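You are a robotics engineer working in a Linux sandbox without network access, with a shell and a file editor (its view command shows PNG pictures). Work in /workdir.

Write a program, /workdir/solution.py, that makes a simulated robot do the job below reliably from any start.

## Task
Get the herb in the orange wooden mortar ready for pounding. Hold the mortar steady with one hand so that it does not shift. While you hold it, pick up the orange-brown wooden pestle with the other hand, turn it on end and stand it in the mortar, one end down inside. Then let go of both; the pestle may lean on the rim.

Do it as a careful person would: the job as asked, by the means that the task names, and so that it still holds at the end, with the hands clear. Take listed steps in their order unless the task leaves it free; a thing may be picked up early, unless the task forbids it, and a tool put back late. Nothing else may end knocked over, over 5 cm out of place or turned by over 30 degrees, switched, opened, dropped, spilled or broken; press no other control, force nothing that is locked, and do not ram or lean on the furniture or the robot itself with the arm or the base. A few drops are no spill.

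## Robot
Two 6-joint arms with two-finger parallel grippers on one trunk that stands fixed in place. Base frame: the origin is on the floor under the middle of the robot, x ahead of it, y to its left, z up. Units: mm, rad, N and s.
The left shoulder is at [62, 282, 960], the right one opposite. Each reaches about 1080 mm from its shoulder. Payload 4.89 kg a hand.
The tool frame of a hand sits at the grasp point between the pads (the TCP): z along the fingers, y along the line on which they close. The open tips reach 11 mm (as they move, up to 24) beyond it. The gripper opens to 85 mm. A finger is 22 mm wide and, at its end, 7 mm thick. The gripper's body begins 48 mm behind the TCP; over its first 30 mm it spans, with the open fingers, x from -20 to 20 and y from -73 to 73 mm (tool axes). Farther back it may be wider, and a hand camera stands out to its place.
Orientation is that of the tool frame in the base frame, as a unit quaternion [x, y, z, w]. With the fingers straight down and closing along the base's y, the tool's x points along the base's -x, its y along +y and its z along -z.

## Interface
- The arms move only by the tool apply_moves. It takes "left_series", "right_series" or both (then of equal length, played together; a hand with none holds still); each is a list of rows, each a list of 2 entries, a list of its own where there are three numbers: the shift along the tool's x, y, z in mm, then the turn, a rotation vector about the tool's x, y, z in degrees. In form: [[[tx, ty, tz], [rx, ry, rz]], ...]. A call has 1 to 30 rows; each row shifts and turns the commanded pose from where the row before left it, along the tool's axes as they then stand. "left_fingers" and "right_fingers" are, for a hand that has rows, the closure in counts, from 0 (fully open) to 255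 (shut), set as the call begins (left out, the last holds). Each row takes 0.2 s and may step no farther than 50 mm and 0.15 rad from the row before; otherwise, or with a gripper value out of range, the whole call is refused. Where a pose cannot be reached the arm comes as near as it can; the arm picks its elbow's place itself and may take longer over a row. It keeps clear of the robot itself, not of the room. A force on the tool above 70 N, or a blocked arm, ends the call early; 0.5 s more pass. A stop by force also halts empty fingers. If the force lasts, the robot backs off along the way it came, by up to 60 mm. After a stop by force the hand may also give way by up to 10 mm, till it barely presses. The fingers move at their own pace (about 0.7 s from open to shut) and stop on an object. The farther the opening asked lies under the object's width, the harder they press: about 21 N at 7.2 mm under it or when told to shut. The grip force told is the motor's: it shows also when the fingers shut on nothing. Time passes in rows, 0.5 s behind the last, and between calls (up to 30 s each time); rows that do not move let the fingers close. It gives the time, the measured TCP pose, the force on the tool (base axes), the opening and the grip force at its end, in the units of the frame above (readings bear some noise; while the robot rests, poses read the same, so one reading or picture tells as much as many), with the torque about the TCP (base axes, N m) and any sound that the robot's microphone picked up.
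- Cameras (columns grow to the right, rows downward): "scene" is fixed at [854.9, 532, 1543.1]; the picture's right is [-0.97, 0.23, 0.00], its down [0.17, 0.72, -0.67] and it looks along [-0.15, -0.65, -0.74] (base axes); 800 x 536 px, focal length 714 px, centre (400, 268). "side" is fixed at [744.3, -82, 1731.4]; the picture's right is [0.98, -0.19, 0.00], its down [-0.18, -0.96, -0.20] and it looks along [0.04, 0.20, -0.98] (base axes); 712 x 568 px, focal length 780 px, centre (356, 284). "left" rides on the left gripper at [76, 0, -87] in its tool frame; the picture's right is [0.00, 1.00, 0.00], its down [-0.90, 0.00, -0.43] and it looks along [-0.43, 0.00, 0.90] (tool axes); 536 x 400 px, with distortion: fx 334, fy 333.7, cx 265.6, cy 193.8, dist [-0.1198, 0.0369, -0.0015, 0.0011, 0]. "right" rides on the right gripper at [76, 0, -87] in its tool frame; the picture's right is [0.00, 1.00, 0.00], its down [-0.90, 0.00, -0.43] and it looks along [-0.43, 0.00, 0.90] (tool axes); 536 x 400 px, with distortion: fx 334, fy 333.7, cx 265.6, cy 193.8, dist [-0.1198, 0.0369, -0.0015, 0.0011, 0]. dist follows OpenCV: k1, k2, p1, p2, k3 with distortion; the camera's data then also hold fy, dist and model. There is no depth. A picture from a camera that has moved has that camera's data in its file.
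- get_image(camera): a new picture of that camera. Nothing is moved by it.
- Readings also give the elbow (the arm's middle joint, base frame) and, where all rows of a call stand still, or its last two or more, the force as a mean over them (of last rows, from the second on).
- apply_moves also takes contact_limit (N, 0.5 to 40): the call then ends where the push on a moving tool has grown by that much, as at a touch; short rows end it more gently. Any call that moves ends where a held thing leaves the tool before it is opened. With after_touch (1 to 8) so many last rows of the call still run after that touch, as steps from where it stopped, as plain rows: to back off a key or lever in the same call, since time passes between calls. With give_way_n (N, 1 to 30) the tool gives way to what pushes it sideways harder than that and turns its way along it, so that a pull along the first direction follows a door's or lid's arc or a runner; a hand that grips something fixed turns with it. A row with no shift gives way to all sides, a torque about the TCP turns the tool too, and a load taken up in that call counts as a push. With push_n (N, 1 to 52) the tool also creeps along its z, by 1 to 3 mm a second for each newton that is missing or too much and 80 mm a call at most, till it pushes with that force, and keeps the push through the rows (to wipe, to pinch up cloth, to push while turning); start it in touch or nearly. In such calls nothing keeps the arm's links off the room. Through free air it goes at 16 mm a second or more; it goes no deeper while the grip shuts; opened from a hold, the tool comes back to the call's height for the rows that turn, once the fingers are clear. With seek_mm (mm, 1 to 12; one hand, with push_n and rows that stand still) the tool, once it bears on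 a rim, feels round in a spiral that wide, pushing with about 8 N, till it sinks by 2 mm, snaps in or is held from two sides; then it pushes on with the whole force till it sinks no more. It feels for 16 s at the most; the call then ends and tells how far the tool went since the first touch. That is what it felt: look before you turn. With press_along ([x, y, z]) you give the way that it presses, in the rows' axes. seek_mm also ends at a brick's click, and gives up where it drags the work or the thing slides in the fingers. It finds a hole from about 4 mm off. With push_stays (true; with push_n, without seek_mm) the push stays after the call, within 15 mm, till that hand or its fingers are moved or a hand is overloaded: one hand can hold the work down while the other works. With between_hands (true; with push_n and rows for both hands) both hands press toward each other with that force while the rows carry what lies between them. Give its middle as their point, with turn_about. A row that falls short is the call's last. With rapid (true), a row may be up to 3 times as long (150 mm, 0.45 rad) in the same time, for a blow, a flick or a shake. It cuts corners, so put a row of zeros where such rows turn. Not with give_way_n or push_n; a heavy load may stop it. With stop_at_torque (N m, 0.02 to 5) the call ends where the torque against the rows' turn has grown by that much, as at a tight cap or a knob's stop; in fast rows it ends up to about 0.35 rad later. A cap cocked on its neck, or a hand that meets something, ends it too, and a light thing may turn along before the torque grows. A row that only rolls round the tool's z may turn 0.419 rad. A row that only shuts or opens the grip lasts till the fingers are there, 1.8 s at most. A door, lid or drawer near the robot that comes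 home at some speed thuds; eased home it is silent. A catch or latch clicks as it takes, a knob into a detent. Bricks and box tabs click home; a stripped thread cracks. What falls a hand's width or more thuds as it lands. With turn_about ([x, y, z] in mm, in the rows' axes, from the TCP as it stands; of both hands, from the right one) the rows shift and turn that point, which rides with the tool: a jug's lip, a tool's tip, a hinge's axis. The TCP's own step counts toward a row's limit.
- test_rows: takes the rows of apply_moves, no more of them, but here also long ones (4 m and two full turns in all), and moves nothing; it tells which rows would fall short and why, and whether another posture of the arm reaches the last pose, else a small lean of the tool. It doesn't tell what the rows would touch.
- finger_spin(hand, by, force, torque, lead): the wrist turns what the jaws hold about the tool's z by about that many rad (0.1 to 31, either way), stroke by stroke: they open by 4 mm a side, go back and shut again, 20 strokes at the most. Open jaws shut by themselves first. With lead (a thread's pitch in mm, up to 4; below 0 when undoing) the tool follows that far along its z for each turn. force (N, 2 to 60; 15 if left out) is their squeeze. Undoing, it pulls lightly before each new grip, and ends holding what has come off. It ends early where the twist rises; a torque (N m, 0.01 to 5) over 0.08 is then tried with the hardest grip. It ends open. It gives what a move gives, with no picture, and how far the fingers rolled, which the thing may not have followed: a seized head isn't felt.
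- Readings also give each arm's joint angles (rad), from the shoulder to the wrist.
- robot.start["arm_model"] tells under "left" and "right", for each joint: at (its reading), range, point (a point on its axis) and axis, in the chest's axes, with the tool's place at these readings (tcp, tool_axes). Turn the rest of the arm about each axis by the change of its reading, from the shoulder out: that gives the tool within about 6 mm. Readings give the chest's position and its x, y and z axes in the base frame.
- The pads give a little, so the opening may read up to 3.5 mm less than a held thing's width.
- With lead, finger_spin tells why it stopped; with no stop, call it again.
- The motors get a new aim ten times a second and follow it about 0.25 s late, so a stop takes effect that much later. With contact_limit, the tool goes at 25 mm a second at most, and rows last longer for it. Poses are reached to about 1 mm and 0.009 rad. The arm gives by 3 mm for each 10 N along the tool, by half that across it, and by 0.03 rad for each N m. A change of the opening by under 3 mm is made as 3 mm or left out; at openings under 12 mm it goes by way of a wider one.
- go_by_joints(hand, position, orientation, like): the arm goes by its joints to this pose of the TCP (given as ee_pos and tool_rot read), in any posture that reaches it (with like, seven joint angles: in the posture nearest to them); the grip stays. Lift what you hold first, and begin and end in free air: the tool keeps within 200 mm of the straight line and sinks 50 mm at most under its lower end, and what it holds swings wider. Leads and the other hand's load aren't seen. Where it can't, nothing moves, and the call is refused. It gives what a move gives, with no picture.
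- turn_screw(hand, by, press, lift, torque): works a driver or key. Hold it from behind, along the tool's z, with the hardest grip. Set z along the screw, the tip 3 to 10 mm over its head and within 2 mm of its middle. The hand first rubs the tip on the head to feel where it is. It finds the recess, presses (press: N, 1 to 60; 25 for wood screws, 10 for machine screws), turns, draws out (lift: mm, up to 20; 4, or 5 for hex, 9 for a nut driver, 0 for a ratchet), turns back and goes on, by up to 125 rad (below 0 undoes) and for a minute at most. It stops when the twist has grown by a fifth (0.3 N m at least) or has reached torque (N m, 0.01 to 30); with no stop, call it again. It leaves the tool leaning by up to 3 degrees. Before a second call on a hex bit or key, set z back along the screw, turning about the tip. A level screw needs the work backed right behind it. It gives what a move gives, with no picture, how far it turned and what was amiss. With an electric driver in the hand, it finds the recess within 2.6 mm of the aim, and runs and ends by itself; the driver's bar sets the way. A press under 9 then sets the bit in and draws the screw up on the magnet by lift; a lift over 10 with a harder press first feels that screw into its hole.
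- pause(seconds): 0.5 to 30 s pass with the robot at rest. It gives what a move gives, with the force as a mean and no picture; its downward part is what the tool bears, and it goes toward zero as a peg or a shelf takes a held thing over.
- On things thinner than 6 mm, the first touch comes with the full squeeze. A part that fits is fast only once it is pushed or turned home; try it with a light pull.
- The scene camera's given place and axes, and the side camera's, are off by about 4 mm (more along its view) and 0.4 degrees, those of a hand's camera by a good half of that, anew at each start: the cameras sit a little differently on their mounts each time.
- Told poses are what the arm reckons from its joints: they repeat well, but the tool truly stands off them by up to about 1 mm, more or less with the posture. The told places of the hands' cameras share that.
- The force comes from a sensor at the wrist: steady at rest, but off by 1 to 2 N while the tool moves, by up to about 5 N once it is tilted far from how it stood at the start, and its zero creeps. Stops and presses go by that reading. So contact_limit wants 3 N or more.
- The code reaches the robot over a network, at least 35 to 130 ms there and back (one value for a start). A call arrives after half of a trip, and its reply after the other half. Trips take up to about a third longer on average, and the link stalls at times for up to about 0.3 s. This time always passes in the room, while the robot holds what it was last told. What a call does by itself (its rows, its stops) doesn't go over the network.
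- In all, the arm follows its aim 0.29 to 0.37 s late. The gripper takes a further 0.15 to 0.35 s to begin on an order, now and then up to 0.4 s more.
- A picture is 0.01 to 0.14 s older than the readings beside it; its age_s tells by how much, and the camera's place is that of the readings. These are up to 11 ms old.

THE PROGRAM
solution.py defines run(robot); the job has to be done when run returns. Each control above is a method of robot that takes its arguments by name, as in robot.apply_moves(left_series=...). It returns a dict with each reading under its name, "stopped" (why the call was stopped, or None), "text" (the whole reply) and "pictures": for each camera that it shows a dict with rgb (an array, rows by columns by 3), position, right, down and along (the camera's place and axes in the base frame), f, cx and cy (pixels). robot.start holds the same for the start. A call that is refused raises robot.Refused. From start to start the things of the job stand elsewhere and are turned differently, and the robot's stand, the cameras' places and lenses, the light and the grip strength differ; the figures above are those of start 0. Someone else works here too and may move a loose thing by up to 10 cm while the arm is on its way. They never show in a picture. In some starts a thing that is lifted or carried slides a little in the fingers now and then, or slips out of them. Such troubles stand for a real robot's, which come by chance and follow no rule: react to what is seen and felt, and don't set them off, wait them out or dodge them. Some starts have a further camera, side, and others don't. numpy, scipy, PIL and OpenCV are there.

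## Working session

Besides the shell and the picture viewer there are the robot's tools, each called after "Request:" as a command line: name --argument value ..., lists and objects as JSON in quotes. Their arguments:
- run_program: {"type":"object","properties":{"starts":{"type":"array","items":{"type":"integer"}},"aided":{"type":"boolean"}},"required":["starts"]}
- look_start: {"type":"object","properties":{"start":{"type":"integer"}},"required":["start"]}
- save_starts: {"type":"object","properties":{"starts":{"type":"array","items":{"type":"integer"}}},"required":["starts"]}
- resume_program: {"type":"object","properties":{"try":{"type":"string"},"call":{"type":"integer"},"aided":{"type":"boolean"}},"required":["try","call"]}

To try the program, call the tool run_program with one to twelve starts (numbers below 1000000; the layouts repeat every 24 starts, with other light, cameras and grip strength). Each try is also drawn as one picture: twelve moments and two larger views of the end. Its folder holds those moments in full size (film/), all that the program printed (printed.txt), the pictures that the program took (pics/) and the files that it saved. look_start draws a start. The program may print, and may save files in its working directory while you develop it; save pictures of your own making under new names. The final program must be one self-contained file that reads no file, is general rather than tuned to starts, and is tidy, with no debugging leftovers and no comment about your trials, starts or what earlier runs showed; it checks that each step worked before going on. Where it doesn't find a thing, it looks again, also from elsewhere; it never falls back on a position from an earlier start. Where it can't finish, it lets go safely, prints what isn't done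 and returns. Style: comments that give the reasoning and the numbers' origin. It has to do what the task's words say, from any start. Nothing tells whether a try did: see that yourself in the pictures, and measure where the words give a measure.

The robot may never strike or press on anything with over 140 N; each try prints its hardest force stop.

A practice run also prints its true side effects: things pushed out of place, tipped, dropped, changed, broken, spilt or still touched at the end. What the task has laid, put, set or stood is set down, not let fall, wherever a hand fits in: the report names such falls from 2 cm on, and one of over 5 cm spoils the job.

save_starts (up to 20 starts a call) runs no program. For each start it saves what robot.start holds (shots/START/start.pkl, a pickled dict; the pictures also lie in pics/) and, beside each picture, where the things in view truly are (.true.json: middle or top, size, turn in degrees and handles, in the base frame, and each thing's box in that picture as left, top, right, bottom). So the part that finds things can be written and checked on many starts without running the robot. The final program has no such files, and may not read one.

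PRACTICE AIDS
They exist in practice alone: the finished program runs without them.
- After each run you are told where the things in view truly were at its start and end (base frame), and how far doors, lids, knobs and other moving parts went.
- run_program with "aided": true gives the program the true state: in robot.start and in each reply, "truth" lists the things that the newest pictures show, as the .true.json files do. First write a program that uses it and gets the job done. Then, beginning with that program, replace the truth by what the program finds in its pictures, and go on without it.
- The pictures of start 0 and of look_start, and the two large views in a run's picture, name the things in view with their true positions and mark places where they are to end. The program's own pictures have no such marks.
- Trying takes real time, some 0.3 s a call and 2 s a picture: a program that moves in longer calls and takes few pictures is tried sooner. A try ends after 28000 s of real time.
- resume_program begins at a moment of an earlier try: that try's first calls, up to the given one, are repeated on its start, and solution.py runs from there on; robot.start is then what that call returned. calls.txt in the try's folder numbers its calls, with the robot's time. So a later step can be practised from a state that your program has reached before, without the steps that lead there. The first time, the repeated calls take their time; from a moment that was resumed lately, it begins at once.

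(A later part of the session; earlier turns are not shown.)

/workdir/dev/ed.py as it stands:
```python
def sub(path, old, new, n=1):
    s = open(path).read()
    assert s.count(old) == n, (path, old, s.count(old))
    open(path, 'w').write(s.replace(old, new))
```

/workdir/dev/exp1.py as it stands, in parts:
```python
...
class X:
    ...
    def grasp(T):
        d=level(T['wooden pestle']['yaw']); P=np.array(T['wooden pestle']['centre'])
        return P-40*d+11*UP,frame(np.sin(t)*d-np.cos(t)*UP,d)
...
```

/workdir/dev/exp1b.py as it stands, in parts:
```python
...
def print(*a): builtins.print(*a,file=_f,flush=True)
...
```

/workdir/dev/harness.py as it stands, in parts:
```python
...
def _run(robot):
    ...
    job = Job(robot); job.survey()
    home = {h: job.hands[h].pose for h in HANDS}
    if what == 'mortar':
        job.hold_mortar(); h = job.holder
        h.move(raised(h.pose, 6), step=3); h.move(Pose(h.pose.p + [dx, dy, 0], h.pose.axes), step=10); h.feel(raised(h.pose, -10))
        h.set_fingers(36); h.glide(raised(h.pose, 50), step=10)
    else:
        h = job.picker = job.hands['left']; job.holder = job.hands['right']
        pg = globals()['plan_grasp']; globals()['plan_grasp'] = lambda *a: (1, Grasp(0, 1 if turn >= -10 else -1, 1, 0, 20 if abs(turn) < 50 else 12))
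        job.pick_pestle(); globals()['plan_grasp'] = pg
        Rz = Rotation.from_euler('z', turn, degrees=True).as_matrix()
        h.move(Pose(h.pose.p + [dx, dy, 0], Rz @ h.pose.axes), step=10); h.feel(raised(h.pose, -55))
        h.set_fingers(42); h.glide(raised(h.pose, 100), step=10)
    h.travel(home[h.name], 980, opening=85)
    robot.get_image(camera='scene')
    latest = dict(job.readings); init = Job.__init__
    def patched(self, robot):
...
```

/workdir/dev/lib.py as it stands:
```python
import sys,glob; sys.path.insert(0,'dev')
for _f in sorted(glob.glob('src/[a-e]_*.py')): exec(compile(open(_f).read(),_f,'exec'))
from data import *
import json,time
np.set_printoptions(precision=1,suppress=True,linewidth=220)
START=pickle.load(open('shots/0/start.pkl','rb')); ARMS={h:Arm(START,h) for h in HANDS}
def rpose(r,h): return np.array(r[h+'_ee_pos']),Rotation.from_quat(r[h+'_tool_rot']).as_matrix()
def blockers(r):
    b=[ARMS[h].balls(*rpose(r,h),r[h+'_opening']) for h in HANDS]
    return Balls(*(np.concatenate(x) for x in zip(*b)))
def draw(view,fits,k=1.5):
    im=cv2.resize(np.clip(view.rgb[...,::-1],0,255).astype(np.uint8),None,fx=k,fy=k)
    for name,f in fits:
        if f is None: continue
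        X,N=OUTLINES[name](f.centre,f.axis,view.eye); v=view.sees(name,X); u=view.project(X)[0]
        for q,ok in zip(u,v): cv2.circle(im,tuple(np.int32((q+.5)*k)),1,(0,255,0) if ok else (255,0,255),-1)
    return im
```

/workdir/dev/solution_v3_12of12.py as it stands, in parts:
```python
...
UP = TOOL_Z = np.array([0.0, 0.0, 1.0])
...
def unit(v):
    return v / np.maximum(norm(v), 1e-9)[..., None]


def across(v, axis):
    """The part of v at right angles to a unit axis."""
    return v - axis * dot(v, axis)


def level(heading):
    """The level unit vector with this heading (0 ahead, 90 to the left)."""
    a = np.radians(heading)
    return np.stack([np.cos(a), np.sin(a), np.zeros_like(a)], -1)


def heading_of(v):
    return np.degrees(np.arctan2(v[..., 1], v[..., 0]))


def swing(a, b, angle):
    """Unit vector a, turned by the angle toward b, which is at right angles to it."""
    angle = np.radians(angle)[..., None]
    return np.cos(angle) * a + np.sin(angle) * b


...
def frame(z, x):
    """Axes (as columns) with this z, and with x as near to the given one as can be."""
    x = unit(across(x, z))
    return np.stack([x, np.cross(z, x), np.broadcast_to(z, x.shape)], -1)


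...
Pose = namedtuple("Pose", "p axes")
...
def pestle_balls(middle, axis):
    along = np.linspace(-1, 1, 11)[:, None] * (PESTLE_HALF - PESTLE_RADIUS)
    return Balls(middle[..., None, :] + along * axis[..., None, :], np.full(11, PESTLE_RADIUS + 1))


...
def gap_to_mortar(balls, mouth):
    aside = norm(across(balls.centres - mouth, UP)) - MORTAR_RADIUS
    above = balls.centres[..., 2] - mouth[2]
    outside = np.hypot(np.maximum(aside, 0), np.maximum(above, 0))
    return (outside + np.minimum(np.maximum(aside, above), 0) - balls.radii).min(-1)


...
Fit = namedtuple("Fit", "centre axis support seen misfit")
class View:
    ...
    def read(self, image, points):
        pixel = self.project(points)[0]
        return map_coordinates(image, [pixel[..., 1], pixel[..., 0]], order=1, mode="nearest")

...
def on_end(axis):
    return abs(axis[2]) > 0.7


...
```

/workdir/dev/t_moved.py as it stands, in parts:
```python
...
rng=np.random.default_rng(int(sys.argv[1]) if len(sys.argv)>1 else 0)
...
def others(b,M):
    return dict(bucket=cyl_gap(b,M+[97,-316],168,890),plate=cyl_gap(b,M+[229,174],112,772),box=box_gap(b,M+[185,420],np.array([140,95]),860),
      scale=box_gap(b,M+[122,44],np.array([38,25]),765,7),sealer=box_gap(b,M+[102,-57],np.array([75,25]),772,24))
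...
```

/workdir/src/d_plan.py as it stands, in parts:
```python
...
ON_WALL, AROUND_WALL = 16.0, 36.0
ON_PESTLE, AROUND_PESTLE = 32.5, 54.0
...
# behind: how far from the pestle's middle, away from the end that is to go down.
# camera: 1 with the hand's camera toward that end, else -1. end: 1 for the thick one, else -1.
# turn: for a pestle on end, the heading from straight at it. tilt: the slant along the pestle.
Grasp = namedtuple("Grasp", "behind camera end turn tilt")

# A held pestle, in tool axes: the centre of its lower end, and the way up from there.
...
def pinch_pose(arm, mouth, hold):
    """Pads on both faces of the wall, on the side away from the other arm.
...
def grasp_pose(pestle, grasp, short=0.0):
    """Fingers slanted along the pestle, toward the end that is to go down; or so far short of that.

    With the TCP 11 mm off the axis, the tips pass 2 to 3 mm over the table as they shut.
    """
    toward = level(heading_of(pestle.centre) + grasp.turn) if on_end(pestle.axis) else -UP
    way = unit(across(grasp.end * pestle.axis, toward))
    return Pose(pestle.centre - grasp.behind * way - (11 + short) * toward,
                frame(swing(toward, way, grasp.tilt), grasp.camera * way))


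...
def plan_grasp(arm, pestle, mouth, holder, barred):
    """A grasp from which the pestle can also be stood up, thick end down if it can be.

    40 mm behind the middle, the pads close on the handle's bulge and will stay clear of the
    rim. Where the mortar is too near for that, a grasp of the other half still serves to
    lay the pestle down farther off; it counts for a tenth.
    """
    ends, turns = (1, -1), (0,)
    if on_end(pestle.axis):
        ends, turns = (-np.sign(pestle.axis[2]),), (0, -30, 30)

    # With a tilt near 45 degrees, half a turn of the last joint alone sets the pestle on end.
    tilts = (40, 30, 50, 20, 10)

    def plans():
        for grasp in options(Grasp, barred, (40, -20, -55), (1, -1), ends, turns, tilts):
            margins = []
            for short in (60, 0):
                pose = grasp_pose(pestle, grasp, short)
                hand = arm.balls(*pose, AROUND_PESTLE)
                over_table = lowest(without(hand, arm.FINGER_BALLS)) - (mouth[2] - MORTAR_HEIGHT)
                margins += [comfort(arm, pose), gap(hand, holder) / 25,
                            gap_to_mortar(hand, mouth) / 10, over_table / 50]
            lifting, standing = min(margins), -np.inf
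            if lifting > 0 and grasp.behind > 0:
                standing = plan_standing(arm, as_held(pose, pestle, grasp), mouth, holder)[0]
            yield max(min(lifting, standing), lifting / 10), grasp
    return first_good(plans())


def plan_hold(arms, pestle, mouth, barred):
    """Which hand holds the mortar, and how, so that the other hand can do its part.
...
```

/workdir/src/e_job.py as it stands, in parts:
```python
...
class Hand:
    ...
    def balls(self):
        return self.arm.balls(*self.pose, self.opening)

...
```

```bash
cd /workdir; cp -r src dev/src_v3
cat > dev/t_drop.py <<'EOF'
src=open('dev/t_moved.py').read(); exec(src[:src.index('bad=0')])
res=[];n=0
while n<150:
    M=np.array([[896,-74],[896,-124],[946,-124.]][rng.integers(3)]); mouth=np.array([*M,861.]); pe=Fit(np.array([M[0]+17,M[1]+201,766.5]),level(16.),1,1,0)
    m0,pl=plan_hold(ARMS,pe,mouth,[])
    pe=pe._replace(centre=pe.centre+np.append(rng.normal(0,50,2),0),axis=level(rng.uniform(0,360))); b=pestle_balls(pe.centre,pe.axis)
    side=gap_to_mortar(b,mouth)
    if min(others(b,M).values())<0 or side<0: continue
    n+=1; hold=ARMS[pl[0]].balls(*pinch_pose(ARMS[pl[0]],mouth,pl),ON_WALL)
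    m,g=plan_grasp(ARMS[pl[1]],pe,mouth,hold,[])
    o=min(others(ARMS[pl[1]].balls(*grasp_pose(pe,g),AROUND_PESTLE),M).values())
    res.append((m>0,m>0 and g.behind>0,m>0 and g.turn!=0,m>0 and o<0))
print('feasible, direct, skewed, clutter',np.mean(res,0)*100)
EOF
python dev/t_drop.py 0 
python - <<'EOF'
exec(open('dev/ed.py').read())
sub('src/d_plan.py', '''# camera: 1 with the hand's camera toward that end, else -1. end: 1 for the thick one, else -1.
# turn: for a pestle on end, the heading from straight at it. tilt: the slant along the pestle.
Grasp = namedtuple("Grasp", "behind camera end turn tilt")
''', '''# turn: of the hand about the vertical, from in line with the pestle (or, if on end, straight at it).
# camera: 1 with the hand's camera toward that end, else -1. end: 1 for the thick one, else -1.
Grasp = namedtuple("Grasp", "behind turn camera end tilt")
''')
sub('src/d_plan.py', '''    toward = level(heading_of(pestle.centre) + grasp.turn) if on_end(pestle.axis) else -UP
    way = unit(across(grasp.end * pestle.axis, toward))
    return Pose(pestle.centre - grasp.behind * way - (11 + short) * toward,
                frame(swing(toward, way, grasp.tilt), grasp.camera * way))
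''', '''    way = grasp.end * pestle.axis
    if on_end(way):
        toward, along = level(heading_of(pestle.centre) + grasp.turn), -UP
    else:
        toward, along = -UP, level(heading_of(way) + grasp.turn)
    return Pose(pestle.centre - grasp.behind * across(way, toward) - (11 + short) * toward,
                frame(swing(toward, along, grasp.tilt), grasp.camera * along))
''')
sub('src/d_plan.py', '''    ends, turns = (1, -1), (0,)
    if on_end(pestle.axis):
        ends, turns = (-np.sign(pestle.axis[2]),), (0, -30, 30)

''', '''    ends = (-np.sign(pestle.axis[2]),) if on_end(pestle.axis) else (1, -1)
    # 20 degrees askew, the open jaws still fit round the pestle and line it up as they shut.
    turns = (0, -20, 20)
''')
sub('src/d_plan.py', "(40, -20, -55), (1, -1), ends, turns, tilts)", "(40, -20, -55), turns, (1, -1), ends, tilts)")
sub('dev/harness.py', "Grasp(0, 1 if turn >= -10 else -1, 1, 0, 20 if", "Grasp(0, 0, 1 if turn >= -10 else -1, 1, 20 if")
EOF
python dev/t_drop.py 0
cat > dev/t_73.py <<'EOF'
exec(open('dev/lib.py').read())
for M,P,y in (((896,-124),(972,1),83),((946,-124),(994,14),88),((896,-124),(915,26),84),((946,-124),(961,155),-81)):
    mouth=np.array([*M,861.]); pe=Fit(np.array([M[0]+17,M[1]+201,766.5]),level(16.),1,1,0)
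    m0,pl=plan_hold(ARMS,pe,mouth,[]); hold=ARMS[pl[0]].balls(*pinch_pose(ARMS[pl[0]],mouth,pl),ON_WALL)
    print(plan_grasp(ARMS['left'],Fit(np.array([*P,766.5]),level(float(y)),1,1,0),mouth,hold,[]))
EOF
python dev/t_73.py
```

```text
feasible, direct, skewed, clutter [90. 86.  0. 12.]
feasible, direct, skewed, clutter [96.7 94.7 14.  14.7]
(np.float64(0.5947763935998012), Grasp(behind=40, turn=20, camera=1, end=-1, tilt=40))
(np.float64(0.47888899852934175), Grasp(behind=40, turn=20, camera=1, end=-1, tilt=50))
(np.float64(0.8535897721639549), Grasp(behind=40, turn=0, camera=1, end=-1, tilt=40))
(np.float64(0.8535897721639549), Grasp(behind=40, turn=0, camera=1, end=1, tilt=40))
```

```bash
cd /workdir && ls && ls dev && cat dev/build.sh && wc -l src/*.py && cat src/a_head.py src/b_arm.py
```

```text
dev
pics
runs
shots
solution.py
src
start0
base.py
build.sh
calib.py
cases.py
col.py
col2.py
data.py
ed.py
exp1.py
exp1b.py
exp2.py
exp3.py
exp_rel.py
h_all.py
harness.py
kin.py
lib.py
m_scene0.png
m_scene1.png
m_side0.png
m_side1.png
mont.py
ov.py
search.py
solution_v3_12of12.py
src_v1
src_v2
src_v3
sum.py
summ.py
t_73.py
t_blank.py
t_cal.py
t_drop.py
t_end.py
t_fing.py
t_h5.py
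t_hand.py
t_hand2.py
t_held.py
t_held2.py
t_held3.py
t_held4.py
t_moved.py
t_plan.py
t_res.py
t_slide.py
t_stand.py
t_start.py
t_sym.py
t_up.py
t_z.py
trace.py
x.png
z.png
z1.png
zoom.py
#!/bin/bash
cd /workdir
if [ "$1" = dev ]; then cat src/[a-e]_*.py dev/trace.py $2 > solution.py; else cat src/[a-e]_*.py > solution.py; fi
python -c "import ast;ast.parse(open('solution.py').read())" && wc -l solution.py
  117 src/a_head.py
  122 src/b_arm.py
  291 src/c_see.py
  164 src/d_plan.py
  413 src/e_job.py
 1107 total
"""Stand the pestle in the mortar while the other hand holds the mortar.

The mortar is wider than the jaws open, so one hand pinches its wall at the rim.
That hand comes in slanted, along the wall, which keeps the mouth free. The other
hand takes the pestle near one end, slanted too (this adds the reach that the far
side of the table needs), turns it on end, lowers it until it feels the mortar's
floor and leans it on the rim, away from the holding hand. Then both let go.

Both things are found by colour and then located by fitting their outlines. The fixed
cameras only say where to look: every grip is aimed from the gripping hand's own camera.
Units are mm, N and degrees; vectors are in the base frame unless said otherwise.
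"""
import itertools
from collections import namedtuple
from contextlib import contextmanager

import cv2
import numpy as np
from scipy.linalg import block_diag
from scipy.ndimage import gaussian_filter1d, map_coordinates
from scipy.spatial.transform import Rotation, Slerp
from scipy.special import softmax

UP = TOOL_Z = np.array([0.0, 0.0, 1.0])
HANDS = ("left", "right")

# The mortar, measured in close pictures. Its place is the middle of its mouth.
MORTAR_HEIGHT = 111.0
MORTAR_RADIUS = 61.4
MOUTH_RADIUS = 48.6
MORTAR_DEPTH = 85.0
LIP_ROUNDING = 4.0

# The pestle, measured likewise: radius against the distance from its middle. Its axis
# points to the thicker end, the one to pound with.
PESTLE_PROFILE = np.array([
    (-96.8, 0), (-96.2, 6.5), (-95, 10.3), (-92, 14.2), (-88.5, 15.3), (-70, 15.5), (-58, 15.1),
    (-44, 14.5), (-34, 15.2), (-22, 16.3), (-12, 16.1), (-5, 15.2), (-0.5, 16.4),
    (5, 15.0), (14, 15.3), (26, 16.1), (44, 16.9), (68, 17.1), (80, 16.6), (87, 16.2),
    (91, 15.5), (94.5, 13.9), (97, 11), (98, 7), (98.3, 0)])
PESTLE_HALF = 98.0
PESTLE_RADIUS = 16.5
FOOT = PESTLE_HALF - PESTLE_RADIUS  # from the middle to the centre of a rounded end

# A common table height. The search starts from it; the fits then find the true height.
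USUAL_TABLE = 750.0


# ---------------------------------------------------------------- geometry

def dot(a, b):
    return np.sum(a * b, axis=-1, keepdims=True)


def norm(v):
    return np.linalg.norm(v, axis=-1)


def unit(v):
    return v / np.maximum(norm(v), 1e-9)[..., None]


def across(v, axis):
    """The part of v at right angles to a unit axis."""
    return v - axis * dot(v, axis)


def level(heading):
    """The level unit vector with this heading (0 ahead, 90 to the left)."""
    a = np.radians(heading)
    return np.stack([np.cos(a), np.sin(a), np.zeros_like(a)], -1)


def heading_of(v):
    return np.degrees(np.arctan2(v[..., 1], v[..., 0]))


def swing(a, b, angle):
    """Unit vector a, turned by the angle toward b, which is at right angles to it."""
    angle = np.radians(angle)[..., None]
    return np.cos(angle) * a + np.sin(angle) * b


def angle_between(a, b):
    return np.degrees(np.arccos(np.clip(dot(a, b)[..., 0], -1, 1)))


def frame(z, x):
    """Axes (as columns) with this z, and with x as near to the given one as can be."""
    x = unit(across(x, z))
    return np.stack([x, np.cross(z, x), np.broadcast_to(z, x.shape)], -1)


def rotate(axes, v):
    return (axes @ v[..., None])[..., 0]


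Pose = namedtuple("Pose", "p axes")


def raised(pose, rise):
    return Pose(pose.p + rise * UP, pose.axes)


def backed(pose, distance):
    """The pose drawn back along the fingers."""
    return Pose(pose.p - distance * pose.axes[..., 2], pose.axes)


def ramp(x, low, high):
    return np.clip((x - low) / (high - low), 0, 1)


def grid(*values):
    """All combinations of the values, one array for each argument."""
    return np.array(list(itertools.product(*values)), float).T


# ---------------------------------------------------------------- the arms' shape

Posture = namedtuple("Posture", "wrist knuckle forearm_end elbow link squareness slack")
Balls = namedtuple("Balls", "centres radii")


class Arm:
    """Closed-form posture of one arm (elbow up, as it starts), for many poses at once."""

    def __init__(self, start, hand):
        model = start["arm_model"][hand]
        chest, axes = np.array(start["chest position"]), np.array(start["chest axes"])
        joint = chest + np.array(model["point"]) @ axes
        tcp = chest + np.array(model["tcp"]) @ axes
        normal, link = np.array(model["axis"])[[1, 5]] @ axes
        self.shoulder = np.append(joint[0, :2], joint[1, 2])
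        self.upper = norm(across(joint[3] - joint[1], normal))
        self.fore = norm(across(joint[4] - joint[3], normal))
        self.offset = (joint[5] - self.shoulder) @ normal
        self.link = abs((tcp - joint[5]) @ link)
        self.hand = (tcp - joint[5]) @ (np.array(model["tool_axes"][2]) @ axes)
        self.roll_limit = np.degrees(model["range"][6][1])
        self.inward = np.sign(self.offset)  # sense of a turn toward the other arm

    def posture(self, p, z):
        wrist = p - self.hand * z
        out = across(wrist - self.shoulder, UP)
        plane = heading_of(out) - np.degrees(np.arcsin(np.clip(self.offset / norm(out), -1, 1)))
        normal = level(plane + 90)
        link = np.cross(z, normal)
        knuckle = wrist - self.link * unit(link)
        end = knuckle - self.offset * normal
        span, way = norm(end - self.shoulder)[..., None], unit(end - self.shoulder)
        along = np.minimum((span ** 2 + self.upper ** 2 - self.fore ** 2) / (2 * span), self.upper)
        rise = np.sqrt(np.maximum(self.upper ** 2 - along ** 2, 0))
        elbow = self.shoulder + along * way + rise * np.cross(way, normal)
        # Squareness falls to 0 where the wrist is singular, slack where the arm is stretched.
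        squareness = np.degrees(np.arcsin(np.minimum(norm(link), 1)))
        return Posture(wrist, knuckle, end, elbow, unit(link), squareness,
                       self.upper + self.fore - span[..., 0])

    def roll(self, p, axes):
        """The last joint's angle, about the tool's z."""
        link = self.posture(p, axes[..., 2]).link
        return np.degrees(np.arctan2(dot(link, axes[..., 1]), -dot(link, axes[..., 0])))[..., 0]

    def within_reach(self, pose):
        """The pose, drawn in toward the shoulder if it would stretch the arm."""
        short = max(15 - self.posture(pose.p, pose.axes[:, 2]).slack, 0)
        return Pose(pose.p - 1.1 * short * unit(across(pose.p - self.shoulder, UP)), pose.axes)

    def between(self, pose0, pose1, step):
        """Poses on a straight line, at most step mm and 7 degrees apart (a row may have 8.6).

        The last joint turns evenly from the one angle to the other, so never through its stop.
        """
        (p0, axes0), (p1, axes1) = pose0, pose1
        u = np.linspace(0, 1, 101)
        z = unit(axes0[:, 2] + u[:, None] * (axes1[:, 2] - axes0[:, 2]))
        x = -self.posture(p0 + u[:, None] * (p1 - p0), z).link
        roll = np.interp(u, (0, 1), (self.roll(p0, axes0), self.roll(p1, axes1)))
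        turns = Rotation.from_matrix(frame(z, swing(x, np.cross(z, x), roll)))
        angles = np.degrees((turns[:-1].inv() * turns[1:]).magnitude())
        rows = np.append(0, np.cumsum(np.maximum(angles / 7, norm(p1 - p0) * u[1] / step) + 1e-6))
        at = np.interp(np.linspace(0, rows[-1], int(rows[-1]) + 2), rows, u)
        return p0 + at[:, None] * (p1 - p0), Slerp(u, turns)(at).as_matrix()

    FINGER_BALLS = 24  # so many of the balls, the first ones, make up the fingers
    TIP_BALLS = 8      # and so many of these the pads

    def balls(self, p, axes, opening):
        """Balls that cover the hand, the wrist and half the forearm.

        Sizes are from the gripper's description and from pictures of the arm. The fingers
        swing on links, so the tips draw back as they open.
        """
        half, k, back = opening / 2, opening / 85, tip_reach(0) - tip_reach(opening)
        finger = [(5, half + 3, 18 - back, 7), (5, half + 5, -back, 8),
                  (7, half + 12, -18 - back, 9), (7, half + 24, -28 - back, 9),
                  (8, half / 2 + 40, -46 - 18 * k, 11), (7, 55 + 7 * k, -64 - 23 * k, 10)]
        body = [(0, 0, -68, 24), (0, 0, -108, 42), (0, 0, -150, 42), (0, 0, -195, 44),
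                (-52, 0, -100, 28), (55, 0, -115, 12), (82, 0, -99, 21)]
        hand = np.array([(i * x, j * y, z, r) for x, y, z, r in finger
                         for i in (1, -1) for j in (1, -1)] + body)
        wrist, knuckle, end, elbow = self.posture(p, axes[..., 2])[:4]
        arm = np.stack([wrist, (wrist + knuckle) / 2, knuckle, (knuckle + end) / 2, end,
                        0.8 * end + 0.2 * elbow, 0.6 * end + 0.4 * elbow], -2)
        centres = p[..., None, :] + hand[:, :3] @ np.swapaxes(axes, -1, -2)
        return Balls(np.concatenate([centres, arm], -2),
                     np.append(hand[:, 3], [58, 45, 58, 45, 58, 45, 45]))


def tip_reach(opening):
    """How far the tips reach beyond the TCP: 11 mm open, 24 mm shut, on an arc of 57 mm."""
    return 24.3 - 57 + np.sqrt(57 ** 2 - (opening / 2 - 5) ** 2)


def without(balls, count):
    return Balls(balls.centres[..., count:, :], balls.radii[count:])


def pestle_balls(middle, axis):
    along = np.linspace(-1, 1, 11)[:, None] * (PESTLE_HALF - PESTLE_RADIUS)
    return Balls(middle[..., None, :] + along * axis[..., None, :], np.full(11, PESTLE_RADIUS + 1))


def gap(a, b):
    spans = norm(a.centres[..., :, None, :] - b.centres[..., None, :, :])
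    return (spans - a.radii[:, None] - b.radii).min((-1, -2))


def gap_to_mortar(balls, mouth):
    aside = norm(across(balls.centres - mouth, UP)) - MORTAR_RADIUS
    above = balls.centres[..., 2] - mouth[2]
    outside = np.hypot(np.maximum(aside, 0), np.maximum(above, 0))
    return (outside + np.minimum(np.maximum(aside, above), 0) - balls.radii).min(-1)


def lowest(balls):
    return (balls.centres[..., 2] - balls.radii).min(-1)
```

```bash
cd /workdir && cat src/d_plan.py
```

```text
# ---------------------------------------------------------------- planning

# A margin is a clearance or a distance from an arm's limit, as a share of what is wanted.
# Plans are tried in the order of preference, and the first with this much is taken.
GOOD_MARGIN = 0.6

# Openings. Flat pads read 16 on the curved 13 mm wall, and 32.5 on the pestle.
ON_WALL, AROUND_WALL = 16.0, 36.0
ON_PESTLE, AROUND_PESTLE = 32.5, 54.0

# The pestle is set down a little off centre, toward the side it will lean to. It then
# rests steeply enough for its foot not to slide, with its weight well inside the rim.
FOOT_ASIDE = 10.0
ENTRY_LEAN = 7.0
RESTING_LEAN = 15.0
ENTRY_RISE = MORTAR_DEPTH + 35  # clears the rim even if the pestle has slid in the fingers

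# turn: the holder's heading, from straight out of its shoulder. tilt: its slant from the vertical.
Hold = namedtuple("Hold", "holder picker tilt turn")

# behind: how far from the pestle's middle, away from the end that is to go down.
# turn: of the hand about the vertical, from in line with the pestle (or, if on end, straight at it).
# camera: 1 with the hand's camera toward that end, else -1. end: 1 for the thick one, else -1.
Grasp = namedtuple("Grasp", "behind turn camera end tilt")

# A held pestle, in tool axes: the centre of its lower end, and the way up from there.
Held = namedtuple("Held", "foot up")


def options(kind, barred, *values):
    """All plans of a kind with these values, but for those that are barred at any tilt."""
    plans = itertools.starmap(kind, itertools.product(*values))
    return (plan for plan in plans if not any(plan._replace(tilt=b.tilt) == b for b in barred))


def first_good(plans):
    """Of (margin, plan) pairs, the first good one, or else the best."""
    best = (-np.inf, None)
    for margin, plan in plans:
        if margin > best[0]:
            best = (margin, plan)
        if margin >= GOOD_MARGIN:
            break
    return best


def comfort(arm, pose):
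    """The margin to full stretch, to the wrist's singularity and to the last joint's stop."""
    posture = arm.posture(pose.p, pose.axes[..., 2])
    return np.min([posture.slack / 20, (posture.squareness - 10) / 20,
                   (arm.roll_limit - np.abs(arm.roll(*pose))) / 10], 0)


def pinch_pose(arm, mouth, hold):
    """Pads on both faces of the wall, on the side away from the other arm.

    The middle of the curved piece of wall between the pads lies 52 mm from the mortar's
    axis. The pads lie mostly beyond the TCP, so it stays 3 mm short of the tangent point.
    The wall thickens inward lower down: a shallow pinch that leans 2 degrees that way
    does not rock the mortar.
    """
    heading = heading_of(mouth - arm.shoulder) + hold.turn * arm.inward
    ahead, outward = level(heading), level(heading - 90 * arm.inward)
    down = swing(-UP, -outward, 2)
    return Pose(mouth + 52 * outward - 3 * ahead, frame(swing(down, ahead, hold.tilt), down))


def grasp_pose(pestle, grasp, short=0.0):
    """Fingers slanted along the pestle, toward the end that is to go down; or so far short of that.

    With the TCP 11 mm off the axis, the tips pass 2 to 3 mm over the table as they shut.
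    """
    way = grasp.end * pestle.axis
    if on_end(way):
        toward, along = level(heading_of(pestle.centre) + grasp.turn), -UP
    else:
        toward, along = -UP, level(heading_of(way) + grasp.turn)
    return Pose(pestle.centre - grasp.behind * across(way, toward) - (11 + short) * toward,
                frame(swing(toward, along, grasp.tilt), grasp.camera * along))


def as_held(pose, pestle, grasp):
    """The pestle in tool axes. The pads centre it between them."""
    middle, way = np.array([pestle.centre - pose.p, grasp.end * pestle.axis]) @ pose.axes * [1, 0, 1]
    return Held(middle + FOOT * unit(way), -unit(way))


def standing_pose(held, mouth, heading, azimuth, rise=0.0, lean=ENTRY_LEAN):
    """The hand's pose with the pestle's foot this far over the mortar's floor."""
    # Higher up the foot keeps farther to the free side, away from the holding fingers.
    aside = (FOOT_ASIDE + 0.06 * rise) * level(azimuth)
    foot = mouth + aside + (rise + PESTLE_RADIUS - MORTAR_DEPTH) * UP
    axes = frame(swing(UP, level(azimuth), lean), level(heading)) @ frame(held.up, TOOL_Z).T
    return Pose(foot - rotate(axes, held.foot), axes)


def plan_standing(arm, held, mouth, holder):
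    """The hand's heading and the direction of lean that leave the most room."""
    turn, azimuth = grid(range(-60, 61, 10), range(0, 360, 15))
    heading = heading_of(mouth - arm.shoulder) + turn
    stages = [(rise, ENTRY_LEAN, ON_PESTLE, 0) for rise in np.linspace(ENTRY_RISE, 0, 4)]
    stages += [(0, RESTING_LEAN, AROUND_PESTLE, back) for back in (0, 60)]
    margins = []
    for rise, lean, opening, back in stages:
        pose = standing_pose(held, mouth, heading, azimuth, rise, lean)
        pestle = pestle_balls(pose.p + rotate(pose.axes, held.foot + FOOT * held.up),
                              rotate(pose.axes, held.up))
        hand = arm.balls(*backed(pose, back), opening)
        margins += [comfort(arm, backed(pose, back)), gap(hand, holder) / 25,
                    gap(pestle, holder) / 18, gap_to_mortar(hand, mouth) / 12]
    # The worst margin decides; the others only break near ties.
    worst = np.min(margins, 0)
    best = (worst + 0.3 * np.minimum(margins, 1.5).mean(0)).argmax()
    return worst[best], (heading[best], azimuth[best])


def plan_grasp(arm, pestle, mouth, holder, barred):
    """A grasp from which the pestle can also be stood up, thick end down if it can be.

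    40 mm behind the middle, the pads close on the handle's bulge and will stay clear of the
    rim. Where the mortar is too near for that, a grasp of the other half still serves to
    lay the pestle down farther off; it counts for a tenth.
    """
    ends = (-np.sign(pestle.axis[2]),) if on_end(pestle.axis) else (1, -1)
    # 20 degrees askew, the open jaws still fit round the pestle and line it up as they shut.
    turns = (0, -20, 20)
    # With a tilt near 45 degrees, half a turn of the last joint alone sets the pestle on end.
    tilts = (40, 30, 50, 20, 10)

    def plans():
        for grasp in options(Grasp, barred, (40, -20, -55), turns, (1, -1), ends, tilts):
            margins = []
            for short in (60, 0):
                pose = grasp_pose(pestle, grasp, short)
                hand = arm.balls(*pose, AROUND_PESTLE)
                over_table = lowest(without(hand, arm.FINGER_BALLS)) - (mouth[2] - MORTAR_HEIGHT)
                margins += [comfort(arm, pose), gap(hand, holder) / 25,
                            gap_to_mortar(hand, mouth) / 10, over_table / 50]
            lifting, standing = min(margins), -np.inf
            if lifting > 0 and grasp.behind > 0:
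                standing = plan_standing(arm, as_held(pose, pestle, grasp), mouth, holder)[0]
            yield max(min(lifting, standing), lifting / 10), grasp
    return first_good(plans())


def plan_hold(arms, pestle, mouth, barred):
    """Which hand holds the mortar, and how, so that the other hand can do its part.

    A tilt of about 48 degrees puts the hand behind the mortar and yet keeps it above the rim.
    """
    def plans():
        natural = HANDS[::-1] if pestle.centre[1] > mouth[1] else HANDS
        for holder, picker in (natural, natural[::-1]):
            for hold in options(Hold, barred, [holder], [picker], (48, 35, 60), (10, 30, -10, 50)):
                arm = arms[holder]
                pose = pinch_pose(arm, mouth, hold)
                margin = min(comfort(arm, pose), comfort(arm, raised(pose, 45)))
                if margin > 0:
                    balls = arm.balls(*pose, ON_WALL)
                    margin = min(margin, plan_grasp(arms[picker], pestle, mouth, balls, barred)[0])
                yield margin, hold
    return first_good(plans())
```

```bash
cd /workdir && cat src/e_job.py
```

```text
# ---------------------------------------------------------------- acting

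ATTEMPTS = 12  # enough for several slips, a thing that is moved and a few blocked ways


class Setback(Exception):
    """A step did not work, but it can be tried again."""


class Blocked(Setback):
    """A hand has met something on its way, or cannot get there."""


class Unfinished(Exception):
    """There is no way to go on."""


class Hand:
    """One arm and its gripper. Both hands share the latest readings."""

    def __init__(self, robot, readings, name):
        self.robot, self.readings, self.name = robot, readings, name
        self.arm = Arm(robot.start, name)
        self.camera_evidence = -0.5 * norm(CAMERA_ERRORS / CAMERA_SPREAD) ** 2

    @property
    def pose(self):
        return Pose(np.array(self.readings[f"{self.name}_ee_pos"], float),
                    Rotation.from_quat(self.readings[f"{self.name}_tool_rot"]).as_matrix())

    @property
    def opening(self):
        return self.readings[f"{self.name}_opening"]

    @property
    def empty(self):
        return not (self.grips(ON_WALL) or self.grips(ON_PESTLE))

    def grips(self, width):
        return abs(self.opening - width) < 6 and self.readings[f"{self.name}_grip_force"] > 5

    def balls(self):
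        return self.arm.balls(*self.pose, self.opening)

    def calibrate(self, view):
        """Correct this hand's camera by where the empty pads have shown in its pictures so far."""
        if self.empty:
            self.camera_evidence += pad_evidence(view, self.pose, self.opening)
        view.eye += softmax(self.camera_evidence) @ CAMERA_ERRORS @ view.axes

    def follow(self, p, axes, opening=None, touch=None):
        """Run through the poses, of which the first is the present one. False if stopped."""
        back = np.swapaxes(axes[:-1], 1, 2)
        turns = Rotation.from_matrix(back @ axes[1:]).as_rotvec(degrees=True)
        rows = np.stack([rotate(back, np.diff(p, axis=0)), turns], 1).tolist()
        call = {} if touch is None else {"contact_limit": touch}
        if opening is not None:
            call[f"{self.name}_fingers"] = round(255 * (1 - opening / 85))  # 255 counts shut 85 mm
        for first in range(0, len(rows), 30):  # a call takes 30 rows
            call[f"{self.name}_series"] = rows[first:first + 30]
            self.readings.update(self.robot.apply_moves(**call))
            if self.readings["stopped"]:
                return False
        return True

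    def glide(self, goal, step=35, **how):
        """Go straight to the pose, by at most step mm a row. False if stopped."""
        return self.follow(*self.arm.between(self.pose, goal, step), **how)

    def move(self, goal, **how):
        """Glide where nothing should be in the way, and make sure of having arrived."""
        for _ in range(2):
            if not self.glide(goal, **how):
                raise Blocked(f"the {self.name} hand was {self.readings['stopped']}")
            if norm(self.pose.p - goal.p) < 3:
                return
        raise Blocked(f"the {self.name} hand fell short")

    def ease(self, goal):
        """Move slowly among things. A touch of 6 N, well over the sensor's noise, is a setback."""
        self.move(goal, step=5, touch=6)

    def feel(self, goal):
        """Creep toward the pose; True on a touch. The stop comes 0.3 s, or 2 mm, late."""
        return not self.glide(goal, step=1.3, touch=4)

    def travel(self, goal, height, opening=None):
        """Go up to the height, across, and down to the goal or as near as the arm reaches."""
        def over(pose):
            return self.arm.within_reach(raised(pose, max(height - pose.p[2], 0)))

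        self.move(over(self.pose))
        self.move(over(goal), opening=opening)
        if goal.p[2] < height:
            self.ease(self.arm.within_reach(goal))

    def set_fingers(self, opening):
        self.glide(self.pose, opening=opening)

    def back_off(self):
        """Leave along the fingers: the hand and wrist have just been there, so it is free."""
        self.glide(self.arm.within_reach(backed(self.pose, 70)), step=15)

    def withdraw(self, height):
        """Get out from among the things, and up to the height."""
        if self.pose.p[2] < height - 5:
            self.back_off()
            self.glide(self.arm.within_reach(raised(self.pose, max(height - self.pose.p[2], 0))))


class Job:
    """What is known of the things, and the steps that are done with them."""

    def __init__(self, robot):
        self.robot = robot
        self.readings = dict(robot.start)
        self.hands = {name: Hand(robot, self.readings, name) for name in HANDS}
        self.fixed_cameras = [name for name in robot.start["pictures"] if name not in HANDS]
        self.table = USUAL_TABLE
        self.mouth = self.pestle = None  # where they were last seen on the table
        self.holder = self.picker = self.grasp = self.held = None
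        self.barred = []  # holds and grasps on the way to which a hand was blocked

    @property
    def free_height(self):
        """A height for travelling: the fingertips then pass over even a pestle that is on end."""
        return self.table + 230

    # ------------------------------------------------------------ looking

    def view(self, camera, picture=None):
        picture = picture or self.robot.get_image(camera=camera)["pictures"][camera]
        arms = [hand.balls() for hand in self.hands.values()]
        view = View(picture, Balls(*map(np.concatenate, zip(*arms))), self.mouth)
        if camera in HANDS:
            self.hands[camera].calibrate(view)
        return view

    def see_mortar(self, view):
        found = find_mortar(view, self.table, self.mouth)
        if found:
            self.mouth = found.centre
            self.table = found.centre[2] - MORTAR_HEIGHT
        return bool(found)

    def see_pestle(self, view):
        found = find_loose_pestle(view, self.table, self.pestle)
        if found:
            self.pestle = found
        return bool(found)

    def views(self):
        """One new view after another: the fixed cameras, then the empty hands from above."""
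        yield from map(self.view, self.fixed_cameras)
        for ahead, aside in ((650, 280), (780, 150), (780, 400), (450, 280)):
            for hand, other in itertools.permutations(self.hands.values()):
                # From here the camera looks down ahead over a patch some 600 mm across.
                place = np.array([ahead, -aside * hand.arm.inward, self.free_height + 70])
                lookout = Pose(place, frame(swing(-UP, level(0), 5), -level(0)))
                if hand.empty and gap(hand.arm.balls(*lookout, 85), other.balls()) > 40:
                    hand.travel(lookout, self.free_height, opening=85)
                    yield self.view(hand.name)
        yield from map(self.view, self.fixed_cameras)  # the arms now stand elsewhere

    def search(self, see, what, at_hand=()):
        if not any(map(see, itertools.chain(at_hand, self.views()))):
            raise Unfinished(f"the {what} is not to be seen")

    def survey(self):
        pictures = self.robot.start["pictures"]
        first = [self.view(camera, pictures[camera]) for camera in (*self.fixed_cameras, *HANDS)]
        self.search(self.see_mortar, "mortar", first)
        for view in first:
            view.mouth = self.mouth
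        self.search(self.see_pestle, "pestle", first)

    def look_at_mortar(self, tolerance):
        """Correct the mortar's place with the holder's camera; it may have been moved."""
        before = self.mouth
        if not self.see_mortar(self.view(self.holder.name)):
            self.holder.withdraw(self.free_height)
            self.search(self.see_mortar, "mortar")
        elif norm(self.mouth - before) < tolerance:
            return
        raise Setback("the mortar is not where it was")

    def look_at_pestle(self, tolerance):
        """Likewise for the pestle on the table, with the picker's camera."""
        before = self.pestle
        if not self.see_pestle(self.view(self.picker.name)):
            self.picker.withdraw(self.free_height)
            self.search(self.see_pestle, "pestle")
        elif (norm(self.pestle.centre - before.centre) < tolerance
              and angle_between(self.pestle.axis, before.axis) < 15):
            return
        raise Setback("the pestle is not where it was")

    def look_at_grip(self):
        """Check both grips, and follow a slide of the pestle in the fingers. True if there was none."""
        if not self.holder.grips(ON_WALL):
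            raise Setback("the mortar has left the fingers")
        if not self.picker.grips(ON_PESTLE):
            raise Setback("the pestle has left the fingers")
        pose, held = self.picker.pose, self.held
        middle = pose.p + pose.axes @ (held.foot + FOOT * held.up)
        found = fit_held_pestle(self.view(self.picker.name), middle,
                                -self.grasp.end * pose.axes @ held.up, pose.axes[:, 1])
        seen = as_held(pose, found, self.grasp) if found else held
        # The fit places the foot to about 5 mm, so a smaller difference tells nothing.
        slide = norm(seen.foot - held.foot)
        if slide < 6:
            return True
        print(f"The pestle's end is seen {slide:.0f} mm off; the hand allows for it.")
        self.held = seen
        return False

    def pestle_stands(self, hand):
        """Whether this hand's camera, or else a fixed one, shows the pestle in the mortar."""
        return any(find_standing_pestle(self.view(c)) for c in (hand.name, *self.fixed_cameras))

    # ------------------------------------------------------------ the steps

    @contextmanager
    def trying(self, plan):
        """The plans know nothing of the other things on the table; a blocked one is given up."""
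        try:
            yield
        except Blocked:
            self.barred.append(plan)
            raise
        self.barred.clear()

    def hold_mortar(self):
        arms = {name: hand.arm for name, hand in self.hands.items()}
        margin, hold = plan_hold(arms, self.pestle, self.mouth, self.barred)
        if margin <= 0:
            raise Unfinished("the two hands cannot get at mortar and pestle together")
        hand, self.picker = self.hands[hold.holder], self.hands[hold.picker]
        self.holder = hand

        def pinch():
            return pinch_pose(hand.arm, self.mouth, hold)

        # The first look is from 250 mm, steeply; the second from just above the pinch.
        ahead = unit(across(pinch().axes[:, 2], UP))
        lookout = Pose(self.mouth + 130 * UP - 70 * ahead, frame(swing(-UP, ahead, 20), -UP))
        with self.trying(hold):
            hand.travel(lookout, self.free_height, opening=85)
            self.look_at_mortar(tolerance=40)
            hand.move(Pose(pinch().p + 65 * UP - 30 * ahead, pinch().axes), opening=AROUND_WALL)
            self.look_at_mortar(tolerance=8)
            hand.move(raised(pinch(), 45))
            hand.ease(pinch())
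        hand.set_fingers(0)
        if not hand.grips(ON_WALL):
            hand.set_fingers(AROUND_WALL)
            raise Setback("the fingers did not close on the mortar's wall")

    def pick_pestle(self):
        hand = self.picker
        margin, self.grasp = plan_grasp(hand.arm, self.pestle, self.mouth,
                                        self.holder.balls(), self.barred)
        if margin <= 0:
            raise Unfinished("the pestle lies where the free hand cannot take it")

        def short_by(distance):
            return grasp_pose(self.pestle, self.grasp, distance)

        with self.trying(self.grasp):
            hand.travel(short_by(120), self.free_height, opening=AROUND_PESTLE)
            self.look_at_pestle(tolerance=30)
            hand.ease(short_by(45))
            self.look_at_pestle(tolerance=8)
            hand.ease(short_by(6))
            # The tips have so little to spare that the table's height is felt, not seen.
            if not on_end(self.pestle.axis) and hand.feel(short_by(-14)):
                tips = hand.pose.p[2] - np.abs(hand.pose.axes[2]) @ [11, 0, tip_reach(hand.opening)]
                if tips > self.table + 8:
                    raise Blocked("a finger met something beside the pestle")
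                self.pestle.centre[2] = tips + PESTLE_RADIUS
            hand.move(short_by(0))
        hand.set_fingers(0)
        if not hand.grips(ON_PESTLE):
            hand.set_fingers(AROUND_PESTLE)
            raise Setback("the fingers did not close on the pestle")
        self.held = as_held(hand.pose, self.pestle, self.grasp)
        hand.move(raised(hand.pose, 50), step=15)

    def lay_pestle_down(self):
        """If the pestle is in the hand, set it down where it lay, but 65 mm clear of the mortar."""
        hand = self.picker
        if not (hand and hand.grips(ON_PESTLE)):
            return
        lying = pestle_balls(self.pestle.centre, self.pestle.axis)
        away = min(across(lying.centres - self.mouth, UP), key=norm)
        shift = max(65 - gap_to_mortar(lying, self.mouth), 0) * unit(away)
        self.pestle = self.pestle._replace(centre=self.pestle.centre + shift)
        goal, height = grasp_pose(self.pestle, self.grasp), self.free_height + 50
        hand.travel(Pose(np.append(goal.p[:2], height), hand.pose.axes), height)
        hand.travel(raised(goal, 40), height)
        hand.feel(raised(goal, -8))
        hand.set_fingers(AROUND_PESTLE - 10)
        hand.glide(raised(hand.pose, 60), step=15)

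    def entry(self):
        """A plan for standing the pestle up as it is held now, and the pose above the mouth."""
        margin, plan = plan_standing(self.picker.arm, self.held, self.mouth, self.holder.balls())
        if margin <= 0:
            self.lay_pestle_down()
            raise Setback("there is no room to stand the pestle up from this grip")
        return plan, standing_pose(self.held, self.mouth, *plan, rise=ENTRY_RISE)

    def turn_on_end(self):
        """Turn 200 mm beside the mortar, so that the swinging end clears the holding hand."""
        hand, above = self.picker, self.entry()[1]
        beside = self.mouth + 200 * level(heading_of(self.mouth) - 90 * hand.arm.inward)
        spot = np.append(beside[:2], above.p[2])
        hand.travel(Pose(spot, hand.pose.axes), spot[2])
        hand.move(hand.arm.within_reach(Pose(spot, above.axes)))
        self.look_at_grip()

    def lower_pestle(self):
        """Bring the pestle to rest on the mortar's floor and rim. If that fails, lift it out."""
        hand = self.picker
        for _ in range(3):
            plan, above = self.entry()
            hand.move(above, step=25)
            if self.look_at_grip():
                break

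        def standing(rise, lean=ENTRY_LEAN):
            return standing_pose(self.held, self.mouth, *plan, rise, lean)

        # The floor is felt for from 20 mm above it. A touch far from it was not the floor.
        touched = not hand.glide(standing(20), step=5, touch=5) or hand.feel(standing(-18))
        floor = hand.pose.p[2] - standing(0).p[2]
        if touched and abs(floor) < 17 and hand.grips(ON_PESTLE):
            # Even a fall of a few mm onto the rim can kick the foot away. So just above the
            # floor the pestle is leant over, moved out until the rim is felt, and set down.
            # The rim should be 3 mm away; 17 mm allow for the errors of both fits.
            path = [standing(floor + 1.5, lean) for lean in np.linspace(ENTRY_LEAN, RESTING_LEAN, 12)]
            path += [Pose(path[-1].p + out * level(plan[1]), path[-1].axes) for out in range(1, 18)]
            hand.follow(*map(np.array, zip(hand.pose, *path)), touch=4)
            if hand.feel(raised(hand.pose, -10)) and hand.grips(ON_PESTLE):
                return True
        if not hand.grips(ON_PESTLE):
            raise Setback("the pestle has left the fingers")
        hand.glide(above, step=10)
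        return False

    def stand_pestle(self):
        if not any(self.lower_pestle() for _ in range(2)):
            # Something is not where it is thought to be, so both things are taken anew.
            self.lay_pestle_down()
            self.let_go()
            raise Setback("the pestle does not come to rest in the mortar")
        for opening in (ON_PESTLE + 3.5, AROUND_PESTLE):
            self.picker.set_fingers(opening)
        self.picker.back_off()

    def do(self):
        """Work through the steps. After a setback, go on from how things then are."""
        self.survey()
        for _ in range(ATTEMPTS):
            try:
                if self.held and self.picker.empty:  # the pestle has been let go, or has slipped
                    if self.pestle_stands(self.picker):
                        return
                    self.search(self.see_pestle, "pestle", [self.view(self.picker.name)])
                    self.held = None
                if not (self.holder and self.holder.grips(ON_WALL)):
                    self.lay_pestle_down()
                    self.hold_mortar()
                if not self.picker.grips(ON_PESTLE):
                    self.pick_pestle()
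                self.turn_on_end()
                self.stand_pestle()
            except Setback as setback:
                print(f"Setback: {setback}.")
                for hand in self.hands.values():
                    if hand.empty:
                        hand.withdraw(self.free_height)
        raise Unfinished("there were too many setbacks")

    def let_go(self):
        """Let go of the mortar and take both hands well away."""
        if self.holder and self.holder.grips(ON_WALL):
            self.holder.set_fingers(AROUND_WALL)
        for hand in filter(None, (self.picker, self.holder)):
            hand.withdraw(self.free_height)
            hand.back_off()


def run(robot):
    job = Job(robot)
    try:
        job.do()
        job.let_go()
    except (Unfinished, Setback, robot.Refused) as trouble:
        print(f"Not done: the pestle has not been stood in the mortar, because {trouble}.")
        for step, what in ((job.lay_pestle_down, "the pestle is not laid down"),
                           (job.let_go, "the hands are not clear")):
            try:
                step()
            except (Setback, robot.Refused) as further:
                print(f"Not done either: {what}, because {further}.")
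        return
    if job.pestle_stands(job.holder):
        print("Done: the pestle stands in the mortar and both hands are clear.")
    else:
        print("Not sure: the pestle stood in the mortar, but the last look does not show it there.")
```

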